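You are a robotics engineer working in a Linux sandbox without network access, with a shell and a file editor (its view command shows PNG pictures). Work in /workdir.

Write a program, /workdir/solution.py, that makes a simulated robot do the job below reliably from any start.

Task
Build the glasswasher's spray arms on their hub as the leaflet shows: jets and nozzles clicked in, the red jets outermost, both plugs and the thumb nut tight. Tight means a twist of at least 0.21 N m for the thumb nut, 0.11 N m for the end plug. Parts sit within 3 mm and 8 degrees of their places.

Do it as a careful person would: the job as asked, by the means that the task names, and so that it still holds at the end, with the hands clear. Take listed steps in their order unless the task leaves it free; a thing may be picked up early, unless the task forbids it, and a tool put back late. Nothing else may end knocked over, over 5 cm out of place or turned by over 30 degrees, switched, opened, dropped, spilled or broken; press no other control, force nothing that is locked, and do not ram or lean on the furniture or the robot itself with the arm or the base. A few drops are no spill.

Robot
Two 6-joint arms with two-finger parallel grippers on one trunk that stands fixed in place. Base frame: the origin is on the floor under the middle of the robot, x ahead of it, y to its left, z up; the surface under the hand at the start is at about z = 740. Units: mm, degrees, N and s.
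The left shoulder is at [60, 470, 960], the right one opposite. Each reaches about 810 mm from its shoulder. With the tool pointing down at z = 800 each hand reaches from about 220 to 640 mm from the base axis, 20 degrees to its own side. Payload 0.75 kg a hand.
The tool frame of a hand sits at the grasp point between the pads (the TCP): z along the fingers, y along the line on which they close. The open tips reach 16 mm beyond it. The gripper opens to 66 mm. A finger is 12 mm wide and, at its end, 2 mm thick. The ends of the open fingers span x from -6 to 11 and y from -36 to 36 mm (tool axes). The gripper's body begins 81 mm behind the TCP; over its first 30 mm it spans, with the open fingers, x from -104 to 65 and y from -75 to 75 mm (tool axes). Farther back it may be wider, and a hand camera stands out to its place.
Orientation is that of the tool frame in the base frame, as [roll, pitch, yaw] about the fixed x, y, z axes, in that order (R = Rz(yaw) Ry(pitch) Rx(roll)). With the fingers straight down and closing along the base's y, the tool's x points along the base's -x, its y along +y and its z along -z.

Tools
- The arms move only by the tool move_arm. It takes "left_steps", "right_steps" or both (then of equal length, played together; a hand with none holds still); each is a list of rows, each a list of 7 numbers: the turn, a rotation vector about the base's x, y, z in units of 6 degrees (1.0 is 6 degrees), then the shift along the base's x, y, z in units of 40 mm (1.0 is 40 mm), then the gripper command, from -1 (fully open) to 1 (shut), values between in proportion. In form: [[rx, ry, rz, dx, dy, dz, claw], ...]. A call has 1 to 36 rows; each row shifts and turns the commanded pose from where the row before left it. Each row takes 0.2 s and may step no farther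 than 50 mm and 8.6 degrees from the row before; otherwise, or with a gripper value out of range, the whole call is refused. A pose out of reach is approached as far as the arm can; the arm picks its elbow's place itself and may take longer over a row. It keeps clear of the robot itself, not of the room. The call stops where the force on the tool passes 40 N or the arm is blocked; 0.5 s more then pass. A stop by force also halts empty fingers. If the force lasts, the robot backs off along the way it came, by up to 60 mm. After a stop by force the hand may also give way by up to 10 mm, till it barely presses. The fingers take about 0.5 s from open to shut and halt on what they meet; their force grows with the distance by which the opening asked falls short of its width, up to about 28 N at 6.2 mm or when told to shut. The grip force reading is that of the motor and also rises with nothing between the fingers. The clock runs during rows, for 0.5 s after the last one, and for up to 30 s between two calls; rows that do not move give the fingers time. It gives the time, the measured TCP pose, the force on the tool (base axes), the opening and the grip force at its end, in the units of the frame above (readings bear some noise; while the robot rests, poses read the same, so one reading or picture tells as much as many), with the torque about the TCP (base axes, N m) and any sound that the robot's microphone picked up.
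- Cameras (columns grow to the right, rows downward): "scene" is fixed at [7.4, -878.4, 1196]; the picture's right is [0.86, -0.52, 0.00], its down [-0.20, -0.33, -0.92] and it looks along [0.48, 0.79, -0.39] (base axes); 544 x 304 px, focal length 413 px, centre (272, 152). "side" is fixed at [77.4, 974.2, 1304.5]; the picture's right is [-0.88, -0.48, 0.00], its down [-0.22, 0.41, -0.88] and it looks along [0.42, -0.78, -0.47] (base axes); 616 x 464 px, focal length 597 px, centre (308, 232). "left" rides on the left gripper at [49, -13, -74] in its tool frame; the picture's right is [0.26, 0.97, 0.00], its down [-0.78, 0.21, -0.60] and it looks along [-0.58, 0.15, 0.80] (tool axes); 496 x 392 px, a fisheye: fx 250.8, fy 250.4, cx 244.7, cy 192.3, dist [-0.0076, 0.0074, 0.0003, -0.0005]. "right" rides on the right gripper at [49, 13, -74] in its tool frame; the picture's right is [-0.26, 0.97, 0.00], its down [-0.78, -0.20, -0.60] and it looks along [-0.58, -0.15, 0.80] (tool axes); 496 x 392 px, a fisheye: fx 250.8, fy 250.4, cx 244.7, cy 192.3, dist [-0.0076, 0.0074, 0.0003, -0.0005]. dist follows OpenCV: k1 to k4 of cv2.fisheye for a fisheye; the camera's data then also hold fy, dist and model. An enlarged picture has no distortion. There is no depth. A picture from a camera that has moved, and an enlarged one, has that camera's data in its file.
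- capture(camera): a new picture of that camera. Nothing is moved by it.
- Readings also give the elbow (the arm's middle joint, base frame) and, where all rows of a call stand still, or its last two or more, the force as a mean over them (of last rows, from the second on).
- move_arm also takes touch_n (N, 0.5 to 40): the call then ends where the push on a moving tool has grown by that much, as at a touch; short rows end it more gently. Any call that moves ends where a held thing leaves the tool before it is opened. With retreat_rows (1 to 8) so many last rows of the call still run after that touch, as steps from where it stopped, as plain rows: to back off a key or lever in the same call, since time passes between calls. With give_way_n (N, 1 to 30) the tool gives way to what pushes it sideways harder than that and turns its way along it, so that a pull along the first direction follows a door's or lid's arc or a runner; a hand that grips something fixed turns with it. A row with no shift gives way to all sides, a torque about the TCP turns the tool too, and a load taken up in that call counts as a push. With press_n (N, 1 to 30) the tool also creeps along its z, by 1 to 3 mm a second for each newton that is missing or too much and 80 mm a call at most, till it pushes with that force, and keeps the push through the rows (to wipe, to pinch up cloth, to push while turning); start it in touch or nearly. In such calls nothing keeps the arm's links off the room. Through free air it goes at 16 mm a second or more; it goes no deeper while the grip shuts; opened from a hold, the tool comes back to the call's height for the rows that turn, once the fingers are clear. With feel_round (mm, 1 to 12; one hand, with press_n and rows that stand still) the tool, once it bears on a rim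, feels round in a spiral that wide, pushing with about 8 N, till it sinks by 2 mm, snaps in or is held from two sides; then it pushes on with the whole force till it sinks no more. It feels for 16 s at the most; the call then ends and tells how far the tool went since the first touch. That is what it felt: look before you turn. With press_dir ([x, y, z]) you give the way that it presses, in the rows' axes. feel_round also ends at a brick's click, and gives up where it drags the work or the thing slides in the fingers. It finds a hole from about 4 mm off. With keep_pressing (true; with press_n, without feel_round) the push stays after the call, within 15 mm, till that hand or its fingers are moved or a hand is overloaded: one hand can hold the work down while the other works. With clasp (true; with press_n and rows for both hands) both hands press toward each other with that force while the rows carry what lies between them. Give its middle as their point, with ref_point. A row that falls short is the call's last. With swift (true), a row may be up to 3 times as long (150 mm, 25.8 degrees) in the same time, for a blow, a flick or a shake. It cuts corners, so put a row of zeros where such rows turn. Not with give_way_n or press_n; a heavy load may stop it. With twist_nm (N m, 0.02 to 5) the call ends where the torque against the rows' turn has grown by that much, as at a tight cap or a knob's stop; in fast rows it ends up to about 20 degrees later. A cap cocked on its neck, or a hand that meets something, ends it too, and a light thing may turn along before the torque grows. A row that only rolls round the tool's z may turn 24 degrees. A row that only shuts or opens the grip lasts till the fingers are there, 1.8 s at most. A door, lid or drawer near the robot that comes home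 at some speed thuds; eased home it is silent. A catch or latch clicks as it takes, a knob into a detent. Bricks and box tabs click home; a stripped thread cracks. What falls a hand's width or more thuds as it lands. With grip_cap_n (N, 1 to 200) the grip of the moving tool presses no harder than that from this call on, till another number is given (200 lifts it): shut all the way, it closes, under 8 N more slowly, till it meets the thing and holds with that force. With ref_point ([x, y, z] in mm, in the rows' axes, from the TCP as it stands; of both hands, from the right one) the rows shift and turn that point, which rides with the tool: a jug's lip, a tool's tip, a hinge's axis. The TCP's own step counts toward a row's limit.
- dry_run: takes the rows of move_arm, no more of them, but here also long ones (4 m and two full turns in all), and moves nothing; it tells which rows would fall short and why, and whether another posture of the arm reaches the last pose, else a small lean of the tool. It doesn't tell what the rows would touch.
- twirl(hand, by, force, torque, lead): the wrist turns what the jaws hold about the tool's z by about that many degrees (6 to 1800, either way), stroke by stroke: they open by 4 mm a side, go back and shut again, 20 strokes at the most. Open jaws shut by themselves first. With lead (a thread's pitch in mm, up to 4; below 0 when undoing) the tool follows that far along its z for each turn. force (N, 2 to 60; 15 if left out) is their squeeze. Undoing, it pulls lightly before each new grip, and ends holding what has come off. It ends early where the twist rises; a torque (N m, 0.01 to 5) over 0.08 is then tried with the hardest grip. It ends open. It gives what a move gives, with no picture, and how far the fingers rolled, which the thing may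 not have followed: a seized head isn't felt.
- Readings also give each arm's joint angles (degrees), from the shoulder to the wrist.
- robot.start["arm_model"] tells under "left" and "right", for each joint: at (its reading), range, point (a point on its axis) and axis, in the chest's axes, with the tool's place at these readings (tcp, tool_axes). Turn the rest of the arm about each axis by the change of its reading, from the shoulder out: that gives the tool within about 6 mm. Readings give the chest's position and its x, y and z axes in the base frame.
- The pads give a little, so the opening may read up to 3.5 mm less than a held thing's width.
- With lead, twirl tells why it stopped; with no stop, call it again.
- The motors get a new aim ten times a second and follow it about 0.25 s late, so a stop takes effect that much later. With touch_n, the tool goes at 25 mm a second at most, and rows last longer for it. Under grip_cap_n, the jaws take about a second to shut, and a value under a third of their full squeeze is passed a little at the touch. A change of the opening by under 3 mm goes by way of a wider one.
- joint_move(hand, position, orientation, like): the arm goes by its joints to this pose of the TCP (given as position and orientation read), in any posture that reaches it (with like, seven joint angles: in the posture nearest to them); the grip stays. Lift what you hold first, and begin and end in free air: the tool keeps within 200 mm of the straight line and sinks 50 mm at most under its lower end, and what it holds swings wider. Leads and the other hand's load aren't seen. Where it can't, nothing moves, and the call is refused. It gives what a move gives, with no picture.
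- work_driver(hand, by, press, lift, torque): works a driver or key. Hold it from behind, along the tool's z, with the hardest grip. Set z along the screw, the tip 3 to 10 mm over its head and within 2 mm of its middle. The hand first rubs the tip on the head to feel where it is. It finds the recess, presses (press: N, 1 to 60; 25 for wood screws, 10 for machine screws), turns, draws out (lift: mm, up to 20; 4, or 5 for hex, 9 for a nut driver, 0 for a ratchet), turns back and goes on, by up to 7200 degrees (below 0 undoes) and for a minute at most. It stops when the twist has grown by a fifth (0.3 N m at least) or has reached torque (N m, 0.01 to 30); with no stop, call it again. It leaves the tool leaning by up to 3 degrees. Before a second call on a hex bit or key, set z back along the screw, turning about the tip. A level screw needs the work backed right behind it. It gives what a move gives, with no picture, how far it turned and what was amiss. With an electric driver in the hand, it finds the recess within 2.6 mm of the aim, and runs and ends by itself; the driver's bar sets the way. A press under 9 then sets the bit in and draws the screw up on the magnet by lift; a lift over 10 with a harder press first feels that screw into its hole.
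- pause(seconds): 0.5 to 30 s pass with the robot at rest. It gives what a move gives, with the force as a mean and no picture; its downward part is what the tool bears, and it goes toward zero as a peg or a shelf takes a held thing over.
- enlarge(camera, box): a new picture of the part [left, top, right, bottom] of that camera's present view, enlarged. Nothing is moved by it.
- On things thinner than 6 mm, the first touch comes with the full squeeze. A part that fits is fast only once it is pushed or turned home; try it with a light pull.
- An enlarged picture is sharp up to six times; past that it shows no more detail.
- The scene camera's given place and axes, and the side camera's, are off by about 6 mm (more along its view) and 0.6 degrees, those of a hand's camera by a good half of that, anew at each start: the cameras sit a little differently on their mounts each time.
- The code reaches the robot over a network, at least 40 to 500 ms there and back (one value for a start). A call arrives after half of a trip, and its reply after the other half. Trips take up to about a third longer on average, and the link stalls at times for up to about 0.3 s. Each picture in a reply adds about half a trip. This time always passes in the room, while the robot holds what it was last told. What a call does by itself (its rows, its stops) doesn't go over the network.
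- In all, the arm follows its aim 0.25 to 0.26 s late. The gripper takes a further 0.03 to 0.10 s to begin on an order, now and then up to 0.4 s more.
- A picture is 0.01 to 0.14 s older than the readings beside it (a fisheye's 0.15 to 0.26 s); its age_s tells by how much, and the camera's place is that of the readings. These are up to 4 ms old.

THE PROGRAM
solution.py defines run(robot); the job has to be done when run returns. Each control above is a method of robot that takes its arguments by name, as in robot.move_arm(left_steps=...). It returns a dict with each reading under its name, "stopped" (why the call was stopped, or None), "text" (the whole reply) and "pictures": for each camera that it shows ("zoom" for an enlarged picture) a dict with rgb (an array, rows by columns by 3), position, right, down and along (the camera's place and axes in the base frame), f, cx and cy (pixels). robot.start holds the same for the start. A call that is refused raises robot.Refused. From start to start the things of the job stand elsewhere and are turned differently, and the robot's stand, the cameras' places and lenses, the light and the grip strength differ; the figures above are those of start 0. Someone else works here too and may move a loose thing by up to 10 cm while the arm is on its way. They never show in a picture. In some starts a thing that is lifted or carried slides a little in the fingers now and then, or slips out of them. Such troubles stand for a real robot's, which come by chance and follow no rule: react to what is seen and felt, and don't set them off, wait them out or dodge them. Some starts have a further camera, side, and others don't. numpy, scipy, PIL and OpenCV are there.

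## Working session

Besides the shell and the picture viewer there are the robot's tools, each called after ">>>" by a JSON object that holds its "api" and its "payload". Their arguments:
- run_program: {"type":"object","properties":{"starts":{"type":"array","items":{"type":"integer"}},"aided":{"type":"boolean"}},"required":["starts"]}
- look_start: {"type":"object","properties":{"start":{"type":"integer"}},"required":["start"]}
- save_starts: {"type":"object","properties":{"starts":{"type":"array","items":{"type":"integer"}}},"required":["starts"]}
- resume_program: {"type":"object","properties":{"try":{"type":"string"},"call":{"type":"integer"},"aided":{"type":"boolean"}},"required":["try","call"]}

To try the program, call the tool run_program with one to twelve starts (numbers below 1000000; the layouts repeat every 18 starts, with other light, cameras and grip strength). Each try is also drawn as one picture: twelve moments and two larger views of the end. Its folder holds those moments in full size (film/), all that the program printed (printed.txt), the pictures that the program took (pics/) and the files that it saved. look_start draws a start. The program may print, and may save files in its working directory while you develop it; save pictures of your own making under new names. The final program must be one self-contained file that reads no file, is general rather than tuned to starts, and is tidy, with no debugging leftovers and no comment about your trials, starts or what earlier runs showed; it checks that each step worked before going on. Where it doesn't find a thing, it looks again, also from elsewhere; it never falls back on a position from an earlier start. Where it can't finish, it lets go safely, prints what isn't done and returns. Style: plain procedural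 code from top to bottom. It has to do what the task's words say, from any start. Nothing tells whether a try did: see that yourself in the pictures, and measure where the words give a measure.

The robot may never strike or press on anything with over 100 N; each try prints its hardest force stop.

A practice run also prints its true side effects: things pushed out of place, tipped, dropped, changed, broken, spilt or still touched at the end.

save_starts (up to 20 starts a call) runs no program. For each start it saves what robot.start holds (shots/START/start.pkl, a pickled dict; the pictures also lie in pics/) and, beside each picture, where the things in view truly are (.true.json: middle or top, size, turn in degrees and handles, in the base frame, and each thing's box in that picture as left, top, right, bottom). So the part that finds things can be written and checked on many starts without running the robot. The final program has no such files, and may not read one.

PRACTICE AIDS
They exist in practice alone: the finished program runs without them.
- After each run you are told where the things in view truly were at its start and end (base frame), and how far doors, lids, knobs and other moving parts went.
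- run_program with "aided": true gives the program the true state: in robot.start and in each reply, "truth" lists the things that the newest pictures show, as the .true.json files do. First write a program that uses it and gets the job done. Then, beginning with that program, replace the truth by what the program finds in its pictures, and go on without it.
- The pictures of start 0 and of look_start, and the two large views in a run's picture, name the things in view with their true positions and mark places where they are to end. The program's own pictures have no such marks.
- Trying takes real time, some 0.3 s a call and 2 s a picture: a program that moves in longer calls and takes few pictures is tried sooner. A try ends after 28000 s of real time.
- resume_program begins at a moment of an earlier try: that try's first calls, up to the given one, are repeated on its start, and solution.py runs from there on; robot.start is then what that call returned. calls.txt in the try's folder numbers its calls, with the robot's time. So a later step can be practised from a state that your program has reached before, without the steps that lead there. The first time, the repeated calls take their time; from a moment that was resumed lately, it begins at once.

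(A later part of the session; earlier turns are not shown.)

```bash
cd /workdir; cat dev/src/c_fit.py dev/src/d_things.py
```

```text
# ---------------------------------------------------------------- solids

def circle(radius, x=0.0, y=0.0, count=32):
    return [x, y] + radius * heading(np.arange(count) * 360 / count)[:, :2]


def rectangle(length, width, corner=0.01):
    arcs = [heading(np.linspace(start, start + 90, 5))[:, :2] * corner
            + np.sign(heading(start + 45)[:2]) * [length / 2 - corner, width / 2 - corner] for start in range(0, 360, 90)]
    return np.vstack(arcs)


def edge_of(outline, height, step):
    """Evenly spaced points and their tangents along a closed outline at a height."""
    loop = np.vstack([outline, outline[:1]])
    lengths = np.r_[0, np.cumsum(norm(np.diff(loop, axis=0)) + 1e-9)]
    count = max(20, int(lengths[-1] / step))
    at = (np.arange(count) + 0.5) * lengths[-1] / count
    points = np.c_[along(loop, lengths, at), np.full(count, height)]
    ahead = along(loop, lengths, at + 0.45 * min(2, at[0])) - along(loop, lengths, at - 0.45 * min(2, at[0]))
    return np.hstack([points, unit(np.c_[ahead, np.zeros(count)])])


def section(outlines, cell):
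    """A raster of the area inside the first outline and outside the others."""
    corner = outlines[0].min(0) - 2 * cell
    raster = np.zeros(((outlines[0].max(0) - corner) / cell + 3).astype(int)[::-1], np.uint8)
    cv2.fillPoly(raster, [np.round((outline - corner) / cell * 16).astype(np.int32) for outline in outlines], 1, shift=4)
    return Record(raster=cv2.erode(raster, np.ones((3, 3))), corner=corner, cell=cell)


def lathe(profile, marks=(), step=2.5, smooth=()):
    """A solid of revolution from its (radius, height) outline; marks are further circles on its surface."""
    profile = np.array(profile, float)
    circles = [point for i, point in enumerate(profile) if point[0] > 0 and i not in smooth] + list(marks)
    walls = [(a, b) for a, b in zip(profile[:-1], profile[1:]) if b[1] - a[1] > 1.5 and min(a[0], b[0]) > 0]
    return Record(round=True, walls=walls, step=step, section=section([profile - [0.5, 0] * (profile[:, :1] == 0)], 0.15),
                  edges=np.vstack([edge_of(circle(radius, count=96), height, step) for radius, height in circles]))


def prism(outline, low, high, holes=(), step=4.0, foot=True):
    """An upright solid with holes that open at its top."""
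    edges = [edge_of(outline, high, step)] + [edge_of(hole, high, step / 2) for hole in holes]
    return Record(round=False, walls=[], low=low, high=high, section=section([outline], 0.3),
                  edges=np.vstack(edges + [edge_of(outline, low, 2 * step)] * foot))


def inside(solid, points):
    flat = np.stack([norm(points[..., :2]), points[..., 2]], -1) if solid.round else points[..., :2]
    cut = solid.section
    cells = np.clip(np.round((flat - cut.corner) / cut.cell).astype(int), 0, np.array(cut.raster.shape[::-1]) - 1)
    filled = cut.raster[cells[..., 1], cells[..., 0]] > 0
    return filled if solid.round else filled & (points[..., 2] > solid.low + 0.1) & (points[..., 2] < solid.high - 0.1)


def outline_seen_from(solid, eye):
    """The solid's edges, and the lines along which its round walls turn away from the eye."""
    edges = [solid.edges]
    for (r0, z0), (r1, z1) in solid.walls:
        cosine = (r0 + (r1 - r0) / (z1 - z0) * (eye[2] - z0)) / (norm(eye[:2]) + 1e-9)
        share = np.linspace(0, 1, int((z1 - z0) / solid.step * 2) + 3)[1:-1, None]
        for side in (-1, 1) if abs(cosine) < 1 else ():
            out = heading(bearing(eye) + side * np.degrees(np.arccos(cosine)))
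            foot, line = r0 * out + z0 * UP, (r1 - r0) * out + (z1 - z0) * UP
            edges.append(np.hstack([foot + share * line, 0 * share + unit(line)]))
    return np.vstack(edges)


def hidden(points, eye, things):
    """Which points lie behind one of the things, as seen from the eye."""
    strides = np.r_[0.6, 1.2, 2, 3, 4.5, 6, 8, 10, 12.5, 15:40:3, 42:170:6]
    line = points[:, None] + strides[:, None] * unit(eye - points)[:, None]
    covered = np.zeros(len(points), bool)
    for thing in things:
        near = norm(line - thing.place) < thing.shape.reach
        local, filled = (line[near] - thing.place) @ thing.axes, np.zeros(near.shape, bool)
        filled[near] = np.any([inside(solid, local) for solid in thing.shape.solids], 0)
        covered |= filled.any(1)
    return covered


def sample(image, pixels):
    """Image values between pixels, for an array of pixels of any shape."""
    flat = pixels.reshape(-1, 2).astype(np.float32)
    padded = np.resize(flat, (len(flat) // 1000 + 1, 1000, 2))
    values = cv2.remap(image, padded, None, cv2.INTER_LINEAR, borderMode=cv2.BORDER_CONSTANT)
    return values.reshape((-1,) + image.shape[2:])[:len(flat)].reshape(pixels.shape[:-1] + image.shape[2:])


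def visible_edges(thing, view, things):
    """Edge points of the thing that none of the things hides, their pixels and the edges' normals in the picture."""
    eye = (view.place - thing.place) @ thing.axes
    edges = np.vstack([outline_seen_from(solid, eye) for solid in thing.shape.solids])
    points, tangents = thing.place + edges[:, :3] @ thing.axes.T, edges[:, 3:] @ thing.axes.T
    pixels = project(view, points)
    shown = (sample(usable(view), pixels) == 255) & ((points - view.place) @ view.axes[:, 2] > 20)
    shown[shown] = ~hidden(points[shown], view.place, things)
    ahead = unit(project(view, points[shown] + 0.1 * tangents[shown]) - pixels[shown])
    return points[shown], pixels[shown], ahead[:, ::-1] * [1, -1]


# ---------------------------------------------------------------- fitting shapes to pictures

def brightness(rgb):
    """Colours on a scale on which a change of light is about a shift."""
    return np.log(rgb.astype(np.float32) + 25)


def edge_field(image, faint):
    """Each pixel's edge strength from 0 to 1, as a vector at twice the angle of the edge's normal."""
    dx, dy = (cv2.Scharr(image, -1, *order, scale=1 / 32).reshape(image.shape[:2] + (-1,)) for order in ((1, 0), (0, 1)))
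    xx, yy, xy = (dx * dx).mean(2), (dy * dy).mean(2), (dx * dy).mean(2)
    return np.dstack([xx - yy, 2 * xy]) / (xx + yy + faint ** 2)[..., None]


def doubled(normals):
    return np.stack([normals[..., 0] ** 2 - normals[..., 1] ** 2, 2 * normals[..., 0] * normals[..., 1]], -1)


def usable(view):
    if not hasattr(view, "usable"):
        view.usable = clear_of_fingers(view, 0.9)
    return view.usable


def prepare(view):
    if not hasattr(view, "field"):
        view.smooth = cv2.GaussianBlur(brightness(view.rgb), (0, 0), 1.1 if view.lens.dist is None else 0.6)
        slope = cv2.Scharr(view.smooth, -1, 1, 0, scale=1 / 32)
        view.faint = max(0.003, 3.5 * float(np.median(np.abs(slope[usable(view) > 0])))) if usable(view).any() else 1.0
        view.field = edge_field(view.smooth, 2 * view.faint) * (usable(view) > 0)[..., None]


def moved(thing, change, frame, pivot):
    """The thing shifted along and turned about the frame's axes, by mm and degrees."""
    rotation = turn(frame @ change[3:])
    return Record(**{**vars(thing), "axes": rotation @ thing.axes,
                     "place": pivot + frame @ change[:3] + rotation @ (thing.place - pivot)})


def pixel_slopes(view, points, pixels, frame, pivot):
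    """How the pixels move with each of the six ways of moving."""
    steps = [np.broadcast_to(axis, points.shape) for axis in frame.T]
    steps += [np.cross(np.radians(axis), points - pivot) for axis in frame.T]
    return np.stack([(project(view, points + 0.05 * step) - pixels) / 0.05 for step in steps], -1)


def nearest_edges(view, pixels, normals, reach):
    """Distance along each normal to the most likely edge of the picture, and that edge's strength."""
    offsets = np.arange(-reach - 1, reach + 1.1, 0.5)
    line = pixels[:, None] + offsets[:, None] * normals[:, None]
    profile = sum(sample(view.smooth, line + side * normals[:, None, ::-1] * [1, -1]) for side in (-1.5, 0, 1.5)) / 3
    slope = np.sqrt(((profile[:, 2:] - profile[:, :-2]) ** 2).mean(2))
    before, here, after = slope[:, :-2], slope[:, 1:-1], slope[:, 2:]
    strength = here ** 2 / (here ** 2 + (1.5 * view.faint) ** 2) * ((here >= before) & (here > after))
    strength = strength * (sample(usable(view), line[:, 2:-2]) > 127)
    best = (strength * here ** 0.3 * np.exp(-(offsets[2:-2] / reach) ** 2)).argmax(1)[:, None]
    before, here, after, strength = (np.take_along_axis(a, best, 1)[:, 0] for a in (before, here, after, strength))
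    between = np.clip((before - after) / np.minimum(2 * (before - 2 * here + after), -1e-9), -0.5, 0.5)
    return offsets[2:-2][best[:, 0]] + 0.5 * between, strength


def fit(thing, views, spread, frame=np.eye(3), others=(), riders=(), tries=400):
    """The pose near the thing's, within the six spreads, whose edges lie best on those of the pictures.

    Others may hide it, riders move with it. Returns a copy of the thing; its support is the share of the
    edge points that found an edge.
    """
    spread, total = np.array(spread, float) + 1e-4, np.zeros(6)
    pivot, others, chance = thing.place + thing.shape.middle * thing.axes[:, 2], list(others), np.random.default_rng(0)
    for view in views:
        prepare(view)

    def look():
        group, seen = [moved(member, total, frame, pivot) for member in (thing, *riders)], []
        for view in views:
            points, pixels, normals = map(np.vstack, zip(*[visible_edges(member, view, group + others) for member in group]))
            if len(points) > 8:
                seen.append((view, pixels, normals, pixel_slopes(view, points, pixels, frame, pivot + frame @ total[:3])))
        return seen

    width = np.diag(spread)
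    for stage in range(7 if tries else 0):
        if stage in (0, 2, 4):
            seen, centre = look(), total.copy()
        guesses = total + np.vstack([np.zeros(6), chance.normal(size=(tries * (3 if stage == 0 else 1), 6)) @ width])
        score, count = np.zeros(len(guesses)), 1
        for view, pixels, normals, slopes in seen:
            stride = len(pixels) * len(seen) // 500 + 1
            pixels, normals, slopes = pixels[::stride], normals[::stride], slopes[::stride]
            blur = np.clip(0.2 * np.sqrt((((normals[:, None] @ slopes)[:, 0] @ width.T) ** 2).sum(1).mean()), 0.6, 6)
            field = cv2.GaussianBlur(view.field, (0, 0), blur) * max(1.0, blur / 2)
            at = pixels + np.einsum("nij,gj->gni", slopes, guesses - centre, optimize=True)
            score, count = score + np.einsum("gni,ni->g", sample(field, at), doubled(normals)), count + len(pixels)
        order = np.argsort(0.002 * ((guesses / spread) ** 2).sum(1) - score / count)
        total, elite = guesses[order[0]], guesses[order[:16]]
        width = np.linalg.cholesky((elite - total).T @ (elite - total) / 32 + 0.12 * width.T @ width).T
    support, count = 0.0, 0
    for reach in (4, 3, 2.5, 2):
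        seen = look()
        if not seen:
            break
        found = [nearest_edges(view, pixels, normals, reach) for view, pixels, normals, _ in seen]
        gaps, strength = (np.concatenate(column) for column in zip(*found))
        slopes, step = np.vstack([(normals[:, None] @ slopes)[:, 0] for *_, normals, slopes in seen]), np.zeros(6)
        for _ in range(5):
            weight = strength / (1 + ((gaps - slopes @ step) / (0.4 * reach)) ** 2) ** 2
            normal = slopes.T @ (weight[:, None] * slopes) / 4 + np.diag(spread ** -2.0)
            step = np.linalg.solve(normal, slopes.T @ (weight * gaps) / 4 - total / spread ** 2)
        total, count = total + step, len(gaps)
        support = float(np.mean(strength * np.exp(-((gaps - slopes @ step) / 1.5) ** 2)))
    result = moved(thing, total, frame, pivot)
    result.support, result.count = support, count
    debug_fit([moved(member, total, frame, pivot) for member in (thing, *riders)], views, others)  #DBG
    return result


# ---------------------------------------------------------------- the things of the job

def block(length, width, corner, low, high, wall=1e3):
    """A rounded box for keeping clear of; with a wall it is hollow."""
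    return length / 2, width / 2, corner, low, high, wall


def drum(radius, low, high, wall=1e3):
    return block(2 * radius, 2 * radius, radius, low, high, wall)


def shape_of(solids, blocks, **more):
    blocks = np.array(blocks, float)
    height, spread = blocks[:, 4].max(), (norm(blocks[:, :2] - blocks[:, 2:3]) + blocks[:, 2]).max()
    return Record(**{"solids": solids, "blocks": blocks, "height": height, "middle": height / 2, "spread": spread,
                     "reach": np.hypot(spread, height) + 1, "round": solids[0].round, "small": spread < 30, "hue": None,
                     "stem": 0.0, **more})


def stemmed(profile, hue, marks=()):
    """A jet, nozzle or plug: a head that the fingers hold, on a stem."""
    (radius, stem), (_, shoulder), height = profile[4], profile[5], profile[-1][1]
    return shape_of([lathe(profile, marks, 1.5)], [drum(profile[3][0], 0, stem), drum(radius, stem, height)],
                    profile=profile, hue=hue, stem=stem, width=2 * radius, band=(stem, shoulder))


def bush(profile, hue):
    radius, height = np.max(profile, 0)
    return shape_of([lathe(profile, step=2)], [drum(radius, 0, height)], profile=profile, hue=hue, width=2 * radius,
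                    band=(0, height))


def spray_arm(length, width, end, height, slot, holes):
    corners = np.vstack([circle(width / 2), circle(end, length / 2 - end), circle(end, end - length / 2)])
    outline = cv2.convexHull(corners.astype(np.float32))[:, 0].astype(float)
    holes = [rectangle(*slot)] + [circle(radius, side * x) for x, radius in holes for side in (-1, 1)]
    return shape_of([prism(outline, 0, height, holes)], [block(length, width / 2 + end, end, 0, height),
                                                         block(length / 3, width, 5, 0, height)],
                    width=width, band=(0, height))


def spindle(radius, flat):
    return np.clip(circle(radius, count=64), [-radius, -flat], [radius, flat])


def space(length, width, low, high):
    """A box that is only kept clear of."""
    return shape_of([prism(rectangle(9, 9), low, high)], [block(length, width, 0, low, high)])


def tray(length, width, floor, rim):
    return shape_of([prism(rectangle(length - 4, width - 4, 12), rim - 3, rim - 2, step=8, foot=False)],
                    [block(length, width, 12, 0, floor), block(length, width, 12, 0, rim, 5)])


JET = [(0, 0), (3.5, 0), (5, 3), (5, 8.5), (9, 8.5), (9, 19.6), (6, 22.8), (0, 22.8)]
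NOZZLE = [(0, 0), (2.6, 0), (4, 2.8), (4, 7.9), (7, 7.9), (7, 18), (4, 21.1), (0, 21.1)]
PLUG = [(0, 0), (5.3, 0), (7.75, 2.5), (7.75, 10.3), (12.2, 10.3), (12.2, 31.7), (0, 31.7)]
SCREEN = [(19.2, 0), (58.5, 0), (58.5, 7.5), (55, 7.5), (55, 1.5), (23.6, 1.5), (23.6, 26), (19.2, 26)]
SHAPES = {
    "hub": shape_of([prism(rectangle(200, 140, 2), 0, 10), lathe([(0, 10), (18, 10), (18, 48), (15, 54), (0, 54)], step=2),
                     prism(spindle(10, 7.2), 54, 127, step=1.5), prism(spindle(8, 5.2), 127, 130, step=1.5, foot=False),
                     lathe([(0, 130), (4, 130), (4, 151), (3, 152), (0, 152)], step=1.5)],
                    [block(200, 140, 2, 0, 10), drum(18, 10, 54), drum(10, 54, 130), drum(4, 130, 152)], middle=10),
    "table": shape_of([prism(rectangle(600, 1200), -1, 0, step=10, foot=False)], [block(600, 1200, 0, -40, 0)]),
    "ground": space(3000, 3000, -200, 0),
    "crossbar": space(260, 1260, 0, 110),
    "leaflet": space(330, 460, -100, 0),
    "round the plate": space(224, 164, 0, 1),
    "under the wash arm": space(400, 96, 0, 1),
    "under the rinse arm": space(76, 310, 0, 1),
    "boss": shape_of([lathe([(0, 10), (18, 10), (18, 48), (0, 48)])], [drum(18, 10, 54)], width=36, band=(16, 30)),
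    "spot": shape_of([lathe([(0, 0), (4, 0), (4, 1), (0, 1)])], [drum(4, 0, 1)], width=0, band=(0, 1)),
    "mat tray": tray(384, 240, 8, 13),
    "steel tray": tray(326, 232, 4, 11),
    "rack": shape_of([prism(rectangle(140, 190, 5), 0, 10, step=6, foot=False)], [block(140, 190, 5, 0, 10)]),
    "scrap screen": shape_of([lathe(SCREEN, step=3)], [drum(58.5, 0, 2), drum(58.5, 0, 7.5, 4), drum(23.6, 0, 26)],
                             width=47.2, band=(6, 26)),
    "bearing ring": bush([(10.5, 0), (20, 0), (20, 12), (11.5, 12), (10.5, 11)], None),
    "spacer sleeve": bush([(10.35, 0), (15, 0), (15, 26), (11.35, 26), (10.35, 25.2)], 143),
    "thrust washer": bush([(4.5, 0), (15, 0), (15, 8), (5.5, 8), (4.5, 7)], 25),
    "thumb nut": bush([(4.5, 0), (16, 0), (16, 18), (14, 20), (0, 20)], 42),
    "wash arm": spray_arm(360, 46, 17.5, 22, (20.8, 14.8), [(48, 5.8), (80, 5.8), (112, 5.8), (162, 8.4)]),
    "rinse arm": spray_arm(280, 36, 11, 16, (14.8, 20.8), [(60, 4.6), (115, 4.6)]),
    "end plug": stemmed(PLUG, "black"),
    "blue jet": stemmed(JET, 221, [(3.15, 22.9)]),
    "red jet": stemmed(JET, 2, [(3.15, 22.9)]),
    "nozzle": stemmed(NOZZLE, 47, [(2.45, 21.2)]),
}
FLOORS = {"mat tray": 8, "steel tray": 4, "rack": 14, "hub": 11}

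# The leaflet's steps: the part, the step whose part carries it (None: the hub), and its place and turn on that.
WASH_ARM, RINSE_ARM = 2, 12
STEPS = ([("scrap screen", None, (0, 0, 12), 0), ("bearing ring", None, (0, 0, 54), 0), ("wash arm", None, (0, 0, 66), 0)]
         + [("end plug", WASH_ARM, (x, 0, 11.7), 0) for x in (-162, 162)]
         + [("red jet", WASH_ARM, (x, 0, 13.5), 0) for x in (-112, 112)]
         + [("blue jet", WASH_ARM, (x, 0, 13.5), 0) for x in (-48, 48, -80, 80)]
         + [("spacer sleeve", None, (0, 0, 88), 0), ("rinse arm", None, (0, 0, 114), 90)]
         + [("nozzle", RINSE_ARM, (x, 0, 8.1), 0) for x in (-60, 60, -115, 115)]
         + [("thrust washer", None, (0, 0, 130), 0), ("thumb nut", None, (0, 0, 138), 0)])


def new_thing(kind, place, axes=np.eye(3)):
    return Record(kind=kind, shape=SHAPES[kind], place=np.array(place, float), axes=axes, proud=0.0)


def posed(thing, place, axes):
    return Record(**{**vars(thing), "place": place, "axes": axes})


def move_to(thing, pose):
    thing.place, thing.axes = pose.place, pose.axes


def carrier_of(step):
    """What the step's part goes on: as it was seen if it is fitted, else where it is going to be."""
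    under = STEPS[step][1]
    return world.hub if under is None else world.fitted.get(under) or seat_of(under)


def seat_of(step):
    (kind, _, place, yaw), carrier = STEPS[step], carrier_of(step)
    return new_thing(kind, carrier.place + carrier.axes @ place, carrier.axes @ about(2, yaw))


def loose_for(step):
    return [part for part in world.loose if part.kind == STEPS[step][0]]


def middle_of(thing):
    return thing.place + thing.shape.middle * thing.axes[..., 2]


def box_distance(a, b):
    return np.hypot(np.maximum(a, 0), np.maximum(b, 0)) + np.minimum(np.maximum(a, b), 0)


def side_distance(box, local):
    """How far points in a thing's axes lie outside the plan of one of its blocks."""
    length, width, corner, _, _, wall = box
    flat = box_distance(np.abs(local[..., 0]) - length + corner, np.abs(local[..., 1]) - width + corner) - corner
    return np.maximum(flat, -wall - flat)


def distance_to(thing, points):
    """How far the points lie outside the thing's blocks; negative inside."""
    local = (points - thing.place) @ thing.axes
    return np.min([box_distance(side_distance(box, local), np.maximum(box[3] - local[..., 2], local[..., 2] - box[4]))
                   for box in thing.shape.blocks], 0)


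def plan_distance(thing, points):
    """How far the points lie beside the thing, seen from above."""
    flat = (points[..., :2] - middle_of(thing)[:2]) @ about(2, bearing(thing.axes[:, 0]))[:2, :2]
    if thing.axes[2, 2] < 0.99 and thing.shape.round:
        return norm(flat) - max(thing.shape.spread, thing.shape.middle) - 2
    return np.min([side_distance(box, flat) for box in thing.shape.blocks], 0)


def floor_height(points, floors):
    """The height of the table, or of the tray, rack or hub's plate on it, at the points."""
    heights = np.full(points.shape[:-1], TABLE)
    for thing in floors:
        heights[plan_distance(thing, points) < 0] = TABLE + FLOORS[thing.kind]
    return heights


def is_aloft(part):
    """Whether a part is up on the work and not on the table."""
    return middle_of(part)[2] > TABLE + 45
```

```bash
cd /workdir; cat dev/src/e_find.py dev/src/f_plan.py dev/src/g_act.py
```

```text
# ---------------------------------------------------------------- finding things from above

CELL, MAP_CORNER, MAP_SIZE = 2.0, np.array([210.0, -900.0]), (320, 900)


def map_points(height):
    cells = grid(np.arange(MAP_SIZE[0]), np.arange(MAP_SIZE[1]))
    return np.c_[MAP_CORNER + CELL * cells, np.full(len(cells), height)].reshape(MAP_SIZE + (3,))


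def balance_colours(views):
    """Takes the colour of the steel table in each camera as its grey."""
    points = grid(np.arange(320, 740, 10), np.arange(-450, 450, 10), [TABLE])
    for hand in world.hands:
        seen = [(view, project(view, points)) for view in views if view.hand is hand]
        colours = np.vstack([sample(view.rgb, pixels)[sample(usable(view), pixels) == 255] for view, pixels in seen])
        low, high = np.percentile(colours[:, 1], [45, 70])
        hand.grey = np.median(colours[(colours[:, 1] >= low) & (colours[:, 1] <= high)], 0).astype(np.float32)


def colour_share(hand, rgb, hue):
    """How much each pixel has of a part's colour, from 0 to 1."""
    tone, depth, light = cv2.split(cv2.cvtColor(rgb.astype(np.float32) / hand.grey, cv2.COLOR_RGB2HSV))
    if hue == "black":
        return np.clip((0.75 - light) / 0.4, 0, 1) * np.clip((0.45 - depth) / 0.15, 0, 1)
    off = np.abs((tone - hue + 180) % 360 - 180) / (1 if hue < 90 else 2.5)
    return np.clip((13 - off) / 6, 0, 1) * np.clip((depth - 0.27) / 0.2, 0, 1) * np.clip((light - 0.1) / 0.15, 0, 1)


def top_view(views, height, hues=()):
    """The mean edges and colours of the views, as they fall on a level plane."""
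    points, total = map_points(height)[::4, ::4], np.full(MAP_SIZE, 0.05, np.float32)
    sums = {key: np.zeros(MAP_SIZE, np.complex64 if key == "edges" else np.float32) for key in ("edges",) + tuple(hues)}
    for view in views:
        line = points - view.place
        coarse = np.dstack([project(view, points), (250 / norm(line)) ** 2 * np.abs(unit(line)[..., 2]) ** 2
                            * (line @ view.axes[:, 2] > 0)]).astype(np.float32)
        fine = cv2.warpAffine(coarse, np.array([[4.0, 0, 0], [0, 4, 0]]), MAP_SIZE[::-1], borderMode=cv2.BORDER_REPLICATE)
        pixels = np.ascontiguousarray(fine[..., :2])
        weight = fine[..., 2] * (cv2.erode(cv2.remap(usable(view), pixels, None, cv2.INTER_NEAREST), np.ones((3, 3))) > 0)
        rgb = cv2.remap(cv2.GaussianBlur(view.rgb, (0, 0), 0.6), pixels, None, cv2.INTER_LINEAR)
        field = edge_field(brightness(rgb), 0.025)
        sums["edges"] += weight * (-field[..., 0] + 1j * field[..., 1])
        for hue in hues:
            sums[hue] += weight * colour_share(view.hand, rgb, hue)
        total += weight
    return {key: value / total for key, value in sums.items()}


def peaks(score, apart, count):
    """Values and cells of the highest peaks that lie so many mm apart."""
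    score, found = score.copy(), []
    for _ in range(count):
        row, column = np.unravel_index(score.argmax(), score.shape)
        found.append((float(score[row, column]), (row, column)))
        cv2.circle(score, (int(column), int(row)), int(apart / CELL), -9, -1)
    return found


def match_outline(kind, edges, height, yaws, barred):
    """The score and pose of the best match of a shape whose top edges lie on the plane of the edge map."""
    solid = SHAPES[kind].solids[0]
    level = 7.5 if kind == "scrap screen" else solid.edges[:, 2].max()
    outline = solid.edges[(np.abs(solid.edges[:, 2] - level) < 0.1) & (solid.edges[:, 0] < 200)]
    spectrum = fft2(cv2.GaussianBlur(edges.real, (0, 0), 0.8) + 1j * cv2.GaussianBlur(edges.imag, (0, 0), 0.8))
    scores = []
    for yaw in yaws:
        cells, tangents = outline[:, :3] @ about(2, yaw).T / CELL, outline[:, 3:] @ about(2, yaw).T
        pattern = np.zeros(MAP_SIZE, np.complex64)
        np.add.at(pattern, tuple(cells[:, :2].round().astype(int).T), -(tangents[:, 0] + 1j * tangents[:, 1]) ** 2)
        scores.append(ifft2(spectrum * fft2(pattern).conj()).real / len(outline))
    (score, cell), = peaks(np.max(scores, 0) - barred, 0, 1)
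    yaw = yaws[np.argmax([scored[cell] for scored in scores])]
    return score, new_thing(kind, np.r_[MAP_CORNER + CELL * np.array(cell), height - level], about(2, yaw))


def best_views(views, point, count):
    """The views that show a point free of the fingers and from nearest."""
    around = point + grid([-25, 0, 25], [-25, 0, 25], [0])
    worth = [np.mean(sample(usable(view), project(view, around)) == 255) ** 2 / norm(point - view.place)
             * (unit(point - view.place) @ view.axes[:, 2] > 0.5) for view in views]
    return [views[i] for i in np.argsort(worth)[::-1][:count]]


def covered(things, margin):
    """The cells of the map that lie within a margin of the things."""
    points, mask = map_points(0), np.zeros(MAP_SIZE, bool)
    for thing in things:
        near = norm(points[..., :2] - thing.place[:2]) < thing.shape.reach + margin + 20
        mask[near] |= plan_distance(thing, points[near]) < margin
    return mask


def find_leaflet(points):
    """The leaning board that holds most of the features behind the parts."""
    points, best = points[(points[:, 0] > 650) & (points[:, 0] < 1000) & (points[:, 2] > TABLE + 15)], (0,)
    for yaw in np.arange(-30, 30, 0.5):
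        axes = about(2, yaw) @ about(1, -60)
        counts, limits = np.histogram(points @ axes[:, 2], np.arange(-700, 100, 4))
        best = max(best, (counts.max(), yaw, limits[counts.argmax()] + 2))
    axes = about(2, best[1]) @ about(1, -60)
    across = np.percentile((points @ axes[:, 1])[np.abs(points @ axes[:, 2] - best[2]) < 4], [1, 99]).mean()
    foot = axes @ [0, across, best[2]]
    return new_thing("leaflet", foot + axes[:, 0] * ((TABLE - foot[2]) / axes[2, 0] + 150), axes)


def find_outline(kind, maps, heights, yaws, barred, views, trays):
    """The best match of a flat-topped thing outside the barred cells, fitted to the views."""
    score, thing = max((match_outline(kind, maps[height]["edges"], height, yaws, barred) for height in heights),
                       key=lambda match: match[0])
    log("outline", kind, score, thing.place)  #DBG
    if kind != "table":
        thing.place[2] = floor_height(thing.place, trays)
        thing = fit(thing, best_views(views, middle_of(thing), 4), [2, 2, 1, 0, 0, 1], tries=150)
    return thing if score > 0.27 else None


def colour_spots(kind, colours, barred, count):
    """Patches of a part's colour and size, as upright parts."""
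    shape = SHAPES[kind]
    distance = norm(grid(np.arange(-20, 21), np.arange(-20, 21))).reshape(41, 41) * CELL - shape.spread
    inner, outer = distance < 0, (distance > 5) & (distance < 12)
    score = cv2.filter2D(colours[shape.hue], -1, inner / inner.sum() - outer / outer.sum()) - barred
    spots = peaks(score, 2 * shape.spread - 2, count + 1)
    log("spots", kind, np.array([value for value, _ in spots]) * 10, [MAP_CORNER + CELL * np.array(cell) for _, cell in spots[-2:]])  #DBG
    places = [MAP_CORNER + CELL * np.array(cell) for value, cell in spots[:count] if value > 0.15]
    return [new_thing(kind, np.r_[place, floor_height(place, world.trays + [world.hub])]) for place in places]


def top_views(views):
    hues = {shape.hue for shape in SHAPES.values()} - {None}
    return {height: top_view(views, height, hues if height == 757 else ()) for height in (740, 751, 757, 763, 770)}


def find_fixtures(views, maps):
    """Notes the table, the trays and the rack, and returns the hub; None if one of them isn't seen."""
    trays, square, nowhere = [], np.arange(-15, 15.1, 1), np.zeros(MAP_SIZE, bool)
    table = find_outline("table", maps, [740], square / 3, nowhere, views, trays)
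    for kind in ("mat tray", "steel tray", "rack"):
        trays.append(find_outline(kind, maps, [751], square, ~covered(trays[-1:], 0) if kind == "rack" else nowhere, views, trays))
        if not (table and trays[-1]):
            return None
    world.table, world.trays = table, trays
    yaws, barred = np.arange(0, 180, 2), covered(trays, 30)
    if world.hub:
        yaws = bearing(world.hub.axes[:, 0]) + np.arange(-44, 45, 2)
        barred |= norm((map_points(0) - world.hub.place)[..., :2]) > 130
    return find_outline("hub", maps, [751], yaws, barred, views, trays)


def find_parts(views, maps, wanted):
    """The loose parts on the table, as many of each kind as the list names."""
    parts, off_table = [], ~covered([world.table], 12) | (distance_to(world.leaflet, map_points(757)) < 0)
    off_table |= covered([handle_of(world.hub)], 8)
    for kind in ("wash arm", "rinse arm", "scrap screen", "thumb nut", "spacer sleeve", "thrust washer", "red jet",
                 "blue jet", "nozzle", "bearing ring", "end plug"):
        if kind not in wanted:
            continue
        doubted = sum(0.15 * covered([spot], 6) for spot in world.missed if spot.kind == kind and not is_aloft(spot))
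        shape, barred = SHAPES[kind], (off_table | covered(parts, 5)) + doubted * SHAPES[kind].small
        if shape.hue is None:
            heights = {"wash arm": [763, 770], "rinse arm": [757, 763], "scrap screen": [751]}.get(kind, [751, 757, 763])
            yaws = [0] if shape.round else np.arange(0, 180, 1.5)
            parts += filter(None, [find_outline(kind, maps, heights, yaws, barred, views, world.trays)])
        else:
            unlikely = 0.3 * covered(world.trays[:1] + [world.hub], 3) * (shape.hue == "black")
            parts += colour_spots(kind, maps[757], barred + unlikely, wanted.count(kind))
    return parts


# ---------------------------------------------------------------- keeping clear

BODY_BALLS = np.array([(x, y, -96, 16) for x in (-8, 8) for y in range(-60, 61, 24)]
                      + [(x, y, z, 18) for x, z in ((47, -88), (50, -115)) for y in (-24, 0, 24)]
                      + [(-88, 0, -114, 24), (-55, 0, -130, 24), (-25, 0, -125, 24), (0, 0, -145, 42), (0, 0, -200, 42)], float)


def hand_balls(opening):
    """Balls (x, y, z, radius in the tool's axes) that fill the gripper."""
    balls, table = [], np.array(FINGER)[::-1]
    for z in (15.6, 10, 2, -9, -24, -42, -62):
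        back, front, inner, outer = (np.interp(z, table[:, 0], column) for column in table.T[1:])
        radius = (outer - inner) / 2
        balls += [(x, side * (opening / 2 + inner + radius), z, radius) for side in (-1, 1)
                  for x in np.linspace(back + radius, front - radius, 3)]
    return np.vstack([balls, BODY_BALLS])


def thing_balls(shape):
    """Balls, in its own axes, that cover a thing."""
    points = grid(np.linspace(-1, 1, 2 * int(shape.blocks[:, 0].max() / 20) + 1),
                  np.linspace(-1, 1, 2 * int(shape.blocks[:, 1].max() / 20) + 1))
    radius = min(shape.blocks[:, 1].max(), 15)
    points = points * (shape.blocks[:, :2].max(0) - radius)
    return np.c_[points, np.full((len(points), 2), [min(shape.middle, radius - 2), radius])]


def points_of(thing):
    """Middles and radii of the balls that cover a thing where it is."""
    balls = thing_balls(thing.shape)
    return thing.place + balls[:, :3] @ thing.axes.T, balls[:, 3]


def obstacles(*without):
    return [thing for thing in world.room + world.trays + [world.hub] + world.loose + list(world.fitted.values())
            if not any(thing is other for other in without)]


def clearance(hand, joints, balls, things, far=40.0):
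    """The least gap between the things and the forearm or the tool's balls, at each row of joint angles."""
    places, axes = pose_of(hand, joints)
    elbows, wrists = elbow_and_wrist(hand, joints)
    forearm = wrists[:, None] + np.array([[0.2], [0.4], [0.6]]) * (elbows - wrists)[:, None]
    points = np.hstack([places[:, None] + balls[:, :3] @ inverse(axes), forearm]).reshape(-1, 3)
    radii, gaps = np.tile(np.r_[balls[:, 3], [40] * 3], len(joints)), np.full(len(points), far)
    x, y, bottom = points[:, 0].copy(), points[:, 1].copy(), points[:, 2] - radii - far
    for thing in things:
        span, top = thing.shape.reach + far + radii, thing.place[2] + thing.shape.height
        top = top if thing.axes[2, 2] > 0.999 else top + thing.shape.reach
        near = np.flatnonzero((bottom < top) & (np.abs(x - thing.place[0]) < span) & (np.abs(y - thing.place[1]) < span))
        gaps[near] = np.minimum(gaps[near], distance_to(thing, points[near]) - radii[near])
    return gaps.reshape(len(joints), -1).min(1)


def carried_balls(hand):
    balls = hand_balls(hand.opening if hand.held is None else hand.held.shape.width)
    if hand.held is None:
        return balls
    own = thing_balls(hand.held.shape)
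    return np.vstack([balls, np.c_[hand.hold[0] + own[:, :3] @ hand.hold[1].T, own[:, 3]]])


def route(hand, goal):
    """A short path of joint angles to the goal that rises over, or draws back from, whatever is in the way."""
    start = true_joints(hand)
    length = path_lengths(hand, np.linspace(start, goal, 12))[-1]
    count = int(np.clip(length / 18, 3, 70))
    nodes = grid(np.arange(count), np.arange(20), np.arange(3))
    joints = (start + nodes[:, :1] / (count - 1) * (goal - start) + nodes[:, 1:2] * [0, -1.8, 0, 0, 1.8, 0]
              + nodes[:, 2:] * [0, -7.0, 14, 0, -7, 0])
    joints[:, 4] = np.clip(joints[:, 4], min(start[4], goal[4], 16), max(start[4], goal[4], 116))
    gaps = clearance(hand, joints, carried_balls(hand), obstacles(hand.held))
    toll = 1 + ((40 - gaps) / 13) ** 4 + 1e4 * (joint_margin(hand, joints) < -4)
    a, b = cKDTree(nodes).query_pairs(1.8, output_type="ndarray").T
    lengths = norm((nodes[a] - nodes[b]) * [length / count + 1, 15, 45]) * (toll[a] + toll[b])
    before = dijkstra(coo_matrix((lengths, (a, b)), shape=(len(nodes),) * 2), False, 0, True)[1]
    chain = [(count - 1) * 60]
    while chain[-1]:
        chain.append(before[chain[-1]])
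    path = joints[chain[::-1]]
    padded = np.vstack([2 * path[0] - path[:0:-1], path, 2 * path[-1] - path[-2::-1]])
    if gaps[chain].min() < 8: log("route tight", gaps[chain[::-1]])  #DBG
    return gaussian_filter1d(padded, 1.0, axis=0)[len(path):2 * len(path) - 1]


# ---------------------------------------------------------------- choosing grips

# A grip is (lean from the part's axis, extra height, azimuth about that axis, roll). The first two are its style.
STYLES = grid(np.arange(-172.5, 181, 7.5), [0, 3.5])
GRIP_DEPTH, GAP, HOVER = 4.5, 4.0, 42.0


def grip_pose(thing, grip):
    """The tool's pose on a thing; the tips stay above the foot of the band by which it is held."""
    lean, extra, azimuth, roll = np.moveaxis(np.asarray(grip, float), -1, 0)
    low, high = thing.shape.band
    low += np.maximum(1.5 + (thing.shape.width / 2 + GAP) * np.abs(np.sin(np.radians(roll))), high - low - 14)
    cosine, sine = np.cos(np.radians(lean)), np.abs(np.sin(np.radians(lean)))
    height = np.where(cosine > 0, np.minimum(low + GRIP_DEPTH * cosine + 5 * sine + extra, max(high, 8) + 2 * cosine),
                      np.minimum(low + 5, thing.shape.height - 2 + GRIP_DEPTH * cosine - 5 * sine) - extra)
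    axes = thing.axes @ tool_axes(azimuth, lean, roll)
    return thing.place + height[..., None] * thing.axes[:, 2] - axes @ (FINGERTIP - [0, 0, GRIP_DEPTH]), axes


def pose_costs(hand, places, axes, opening, things, rise=15.0):
    """What each pose of the tool costs: awkward postures and narrow room cost more."""
    joints, tilt = joints_of(hand, places, axes), tilt_of(-axes[..., 2])
    margin = np.minimum(joint_margin(hand, joints), joint_margin(hand, joints_of(hand, places + rise * UP, axes)))
    good = (margin > 1.5) & (tilt < 63)
    costs = np.full(len(places), np.inf)
    if good.any():
        balls = hand_balls(min(66, opening))
        balls[:, 3] += np.interp(balls[:, 2], [-90, 0, 10], [4, -1, -2])
        room = clearance(hand, joints[good], balls, things, 15)
        costs[good] = 8 * np.exp(-room) + 0.5 * np.exp(-room / 6)
    return (costs + (tilt / 45) ** 4 + 0.5 * (axes[:, 2, 0] > 0.1) + 3 * np.exp(-np.maximum(margin, 0) / 5)
            + (joints[:, 3] / 200) ** 2 + (joints[:, 5] / 200) ** 2)


def grip_costs(hand, thing, grips, things, gap=GAP, rise=15.0):
    shallow = grips[:, 1] * (0.25 if thing.shape.height < 10 else 0.03)
    return (pose_costs(hand, *grip_pose(thing, grips), thing.shape.width + 2 * gap, things, rise)
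            + ((grips[:, 0] - 10) / 90) ** 2 + shallow + (grips[:, 3] / 10) ** 2)


def best_grips(thing, things, gap=GAP, may_roll=False):
    """By hand and style, the cost of the best grip on a thing in this pose, and that grip."""
    turns = grid(np.arange(0, 360, 12 if thing.shape.round else 180),
                 np.arange(-12, 13, 6) if may_roll and not thing.shape.round else [0])
    grips = np.hstack([np.repeat(STYLES, len(turns), 0), np.tile(turns, (len(STYLES), 1))])
    likely = np.abs(np.abs(grips[:, 0]) - tilt_of(thing.axes[:, 2])) < 63
    costs = np.full((len(world.hands), len(grips)), np.inf)
    for own, hand in zip(costs, world.hands):
        own[likely] = grip_costs(hand, thing, grips[likely], things, gap)
    costs = costs.reshape(len(world.hands), len(STYLES), -1)
    return Record(costs=costs.min(2), grips=grips[np.arange(len(STYLES)) * len(turns) + costs.argmin(2)])


# ---------------------------------------------------------------- moving the hands

def park_joints(hand):
    return joints_of(hand, np.array([340, hand.side * 560, 980]), tool_axes(hand.side * 10, -10))


def lead(hand, joints):
    """Takes the hand through free air; False if the move was stopped."""
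    hand.bias = np.zeros(6)
    return follow([(hand, route(hand, joints))], rest=1)


def park(hand):
    if np.abs(true_joints(hand) - park_joints(hand)).max() > 8:
        lead(hand, park_joints(hand))


def travel(hand, place, axes):
    """Takes the hand to a pose with the other hand out of its way."""
    park(next(other for other in world.hands if other is not hand))
    return lead(hand, joints_of(hand, place, axes))


def glide(hand, place, axes, speed=12.0, **options):
    """A short straight move; False if it was stopped."""
    here, held = true_pose(hand)
    share = np.linspace(0, 1, int(norm(place - here) / 15) + 2)[1:, None]
    waypoints = joints_of(hand, here + share * (place - here), turn(share * turn_of(axes @ held.T)) @ held)
    done = follow([(hand, waypoints)], speed, **options)
    log("      glide", (true_pose(hand)[0] - place), "F", np.array(reading(hand, "force")), options.get("force", ""))  #DBG
    return done


def settle(hand, place, axes, tolerance, tries=4):
    """Glides to a pose in free air and corrects what sag and friction leave over; False if it doesn't get there."""
    for attempt in range(tries):
        if not glide(hand, place, axes):
            return False
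        here, held = true_pose(hand)
        miss = norm((here + held @ FINGERTIP - place - axes @ FINGERTIP) * [1, 1, 0.4])
        hand.bias = np.clip(hand.bias + 0.45 * (true_joints(hand) - joints_of(hand, place, axes)), -1, 1)
        if miss < tolerance + 0.15 * attempt:
            break
    return miss < tolerance + 2.5


def relax(hand):
    """Takes the strain out of the joints, so that the hand stays where it is when it lets go."""
    read = joints_of(hand, *read_pose(hand))
    play([(hand, within_rows(hand, np.linspace(hand.command, read - sag_and_friction(read)[0] - hand.bias / 2, 3)[1:]))])


def back_off(hand, distance=HOVER):
    place, axes = true_pose(hand)
    return glide(hand, place - distance * axes[:, 2], axes, 20, rest=1)


def set_jaws(hand, opening):
    hand.opening = float(np.clip(opening, 0, 66))
    play([(hand, np.tile(hand.command, (3, 1)))])


def is_gripped(hand, thing):
    """Whether the opening of the shut fingers is that of the thing."""
    return -4.5 < reading(hand, "opening") - thing.shape.width < 1


def held_pose(hand):
    place, axes = true_pose(hand)
    return posed(hand.held, place + axes @ hand.hold[0], axes @ hand.hold[1])


def note_hold(hand, thing, place, axes):
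    """Notes how the thing sits in the tool when that has this pose."""
    hand.hold = (axes.T @ (thing.place - place), axes.T @ thing.axes)


def tool_for(hand, place, axes):
    """The tool's pose that brings the held thing to this pose."""
    tool = axes @ hand.hold[1].T
    return place - tool @ hand.hold[0], tool
```

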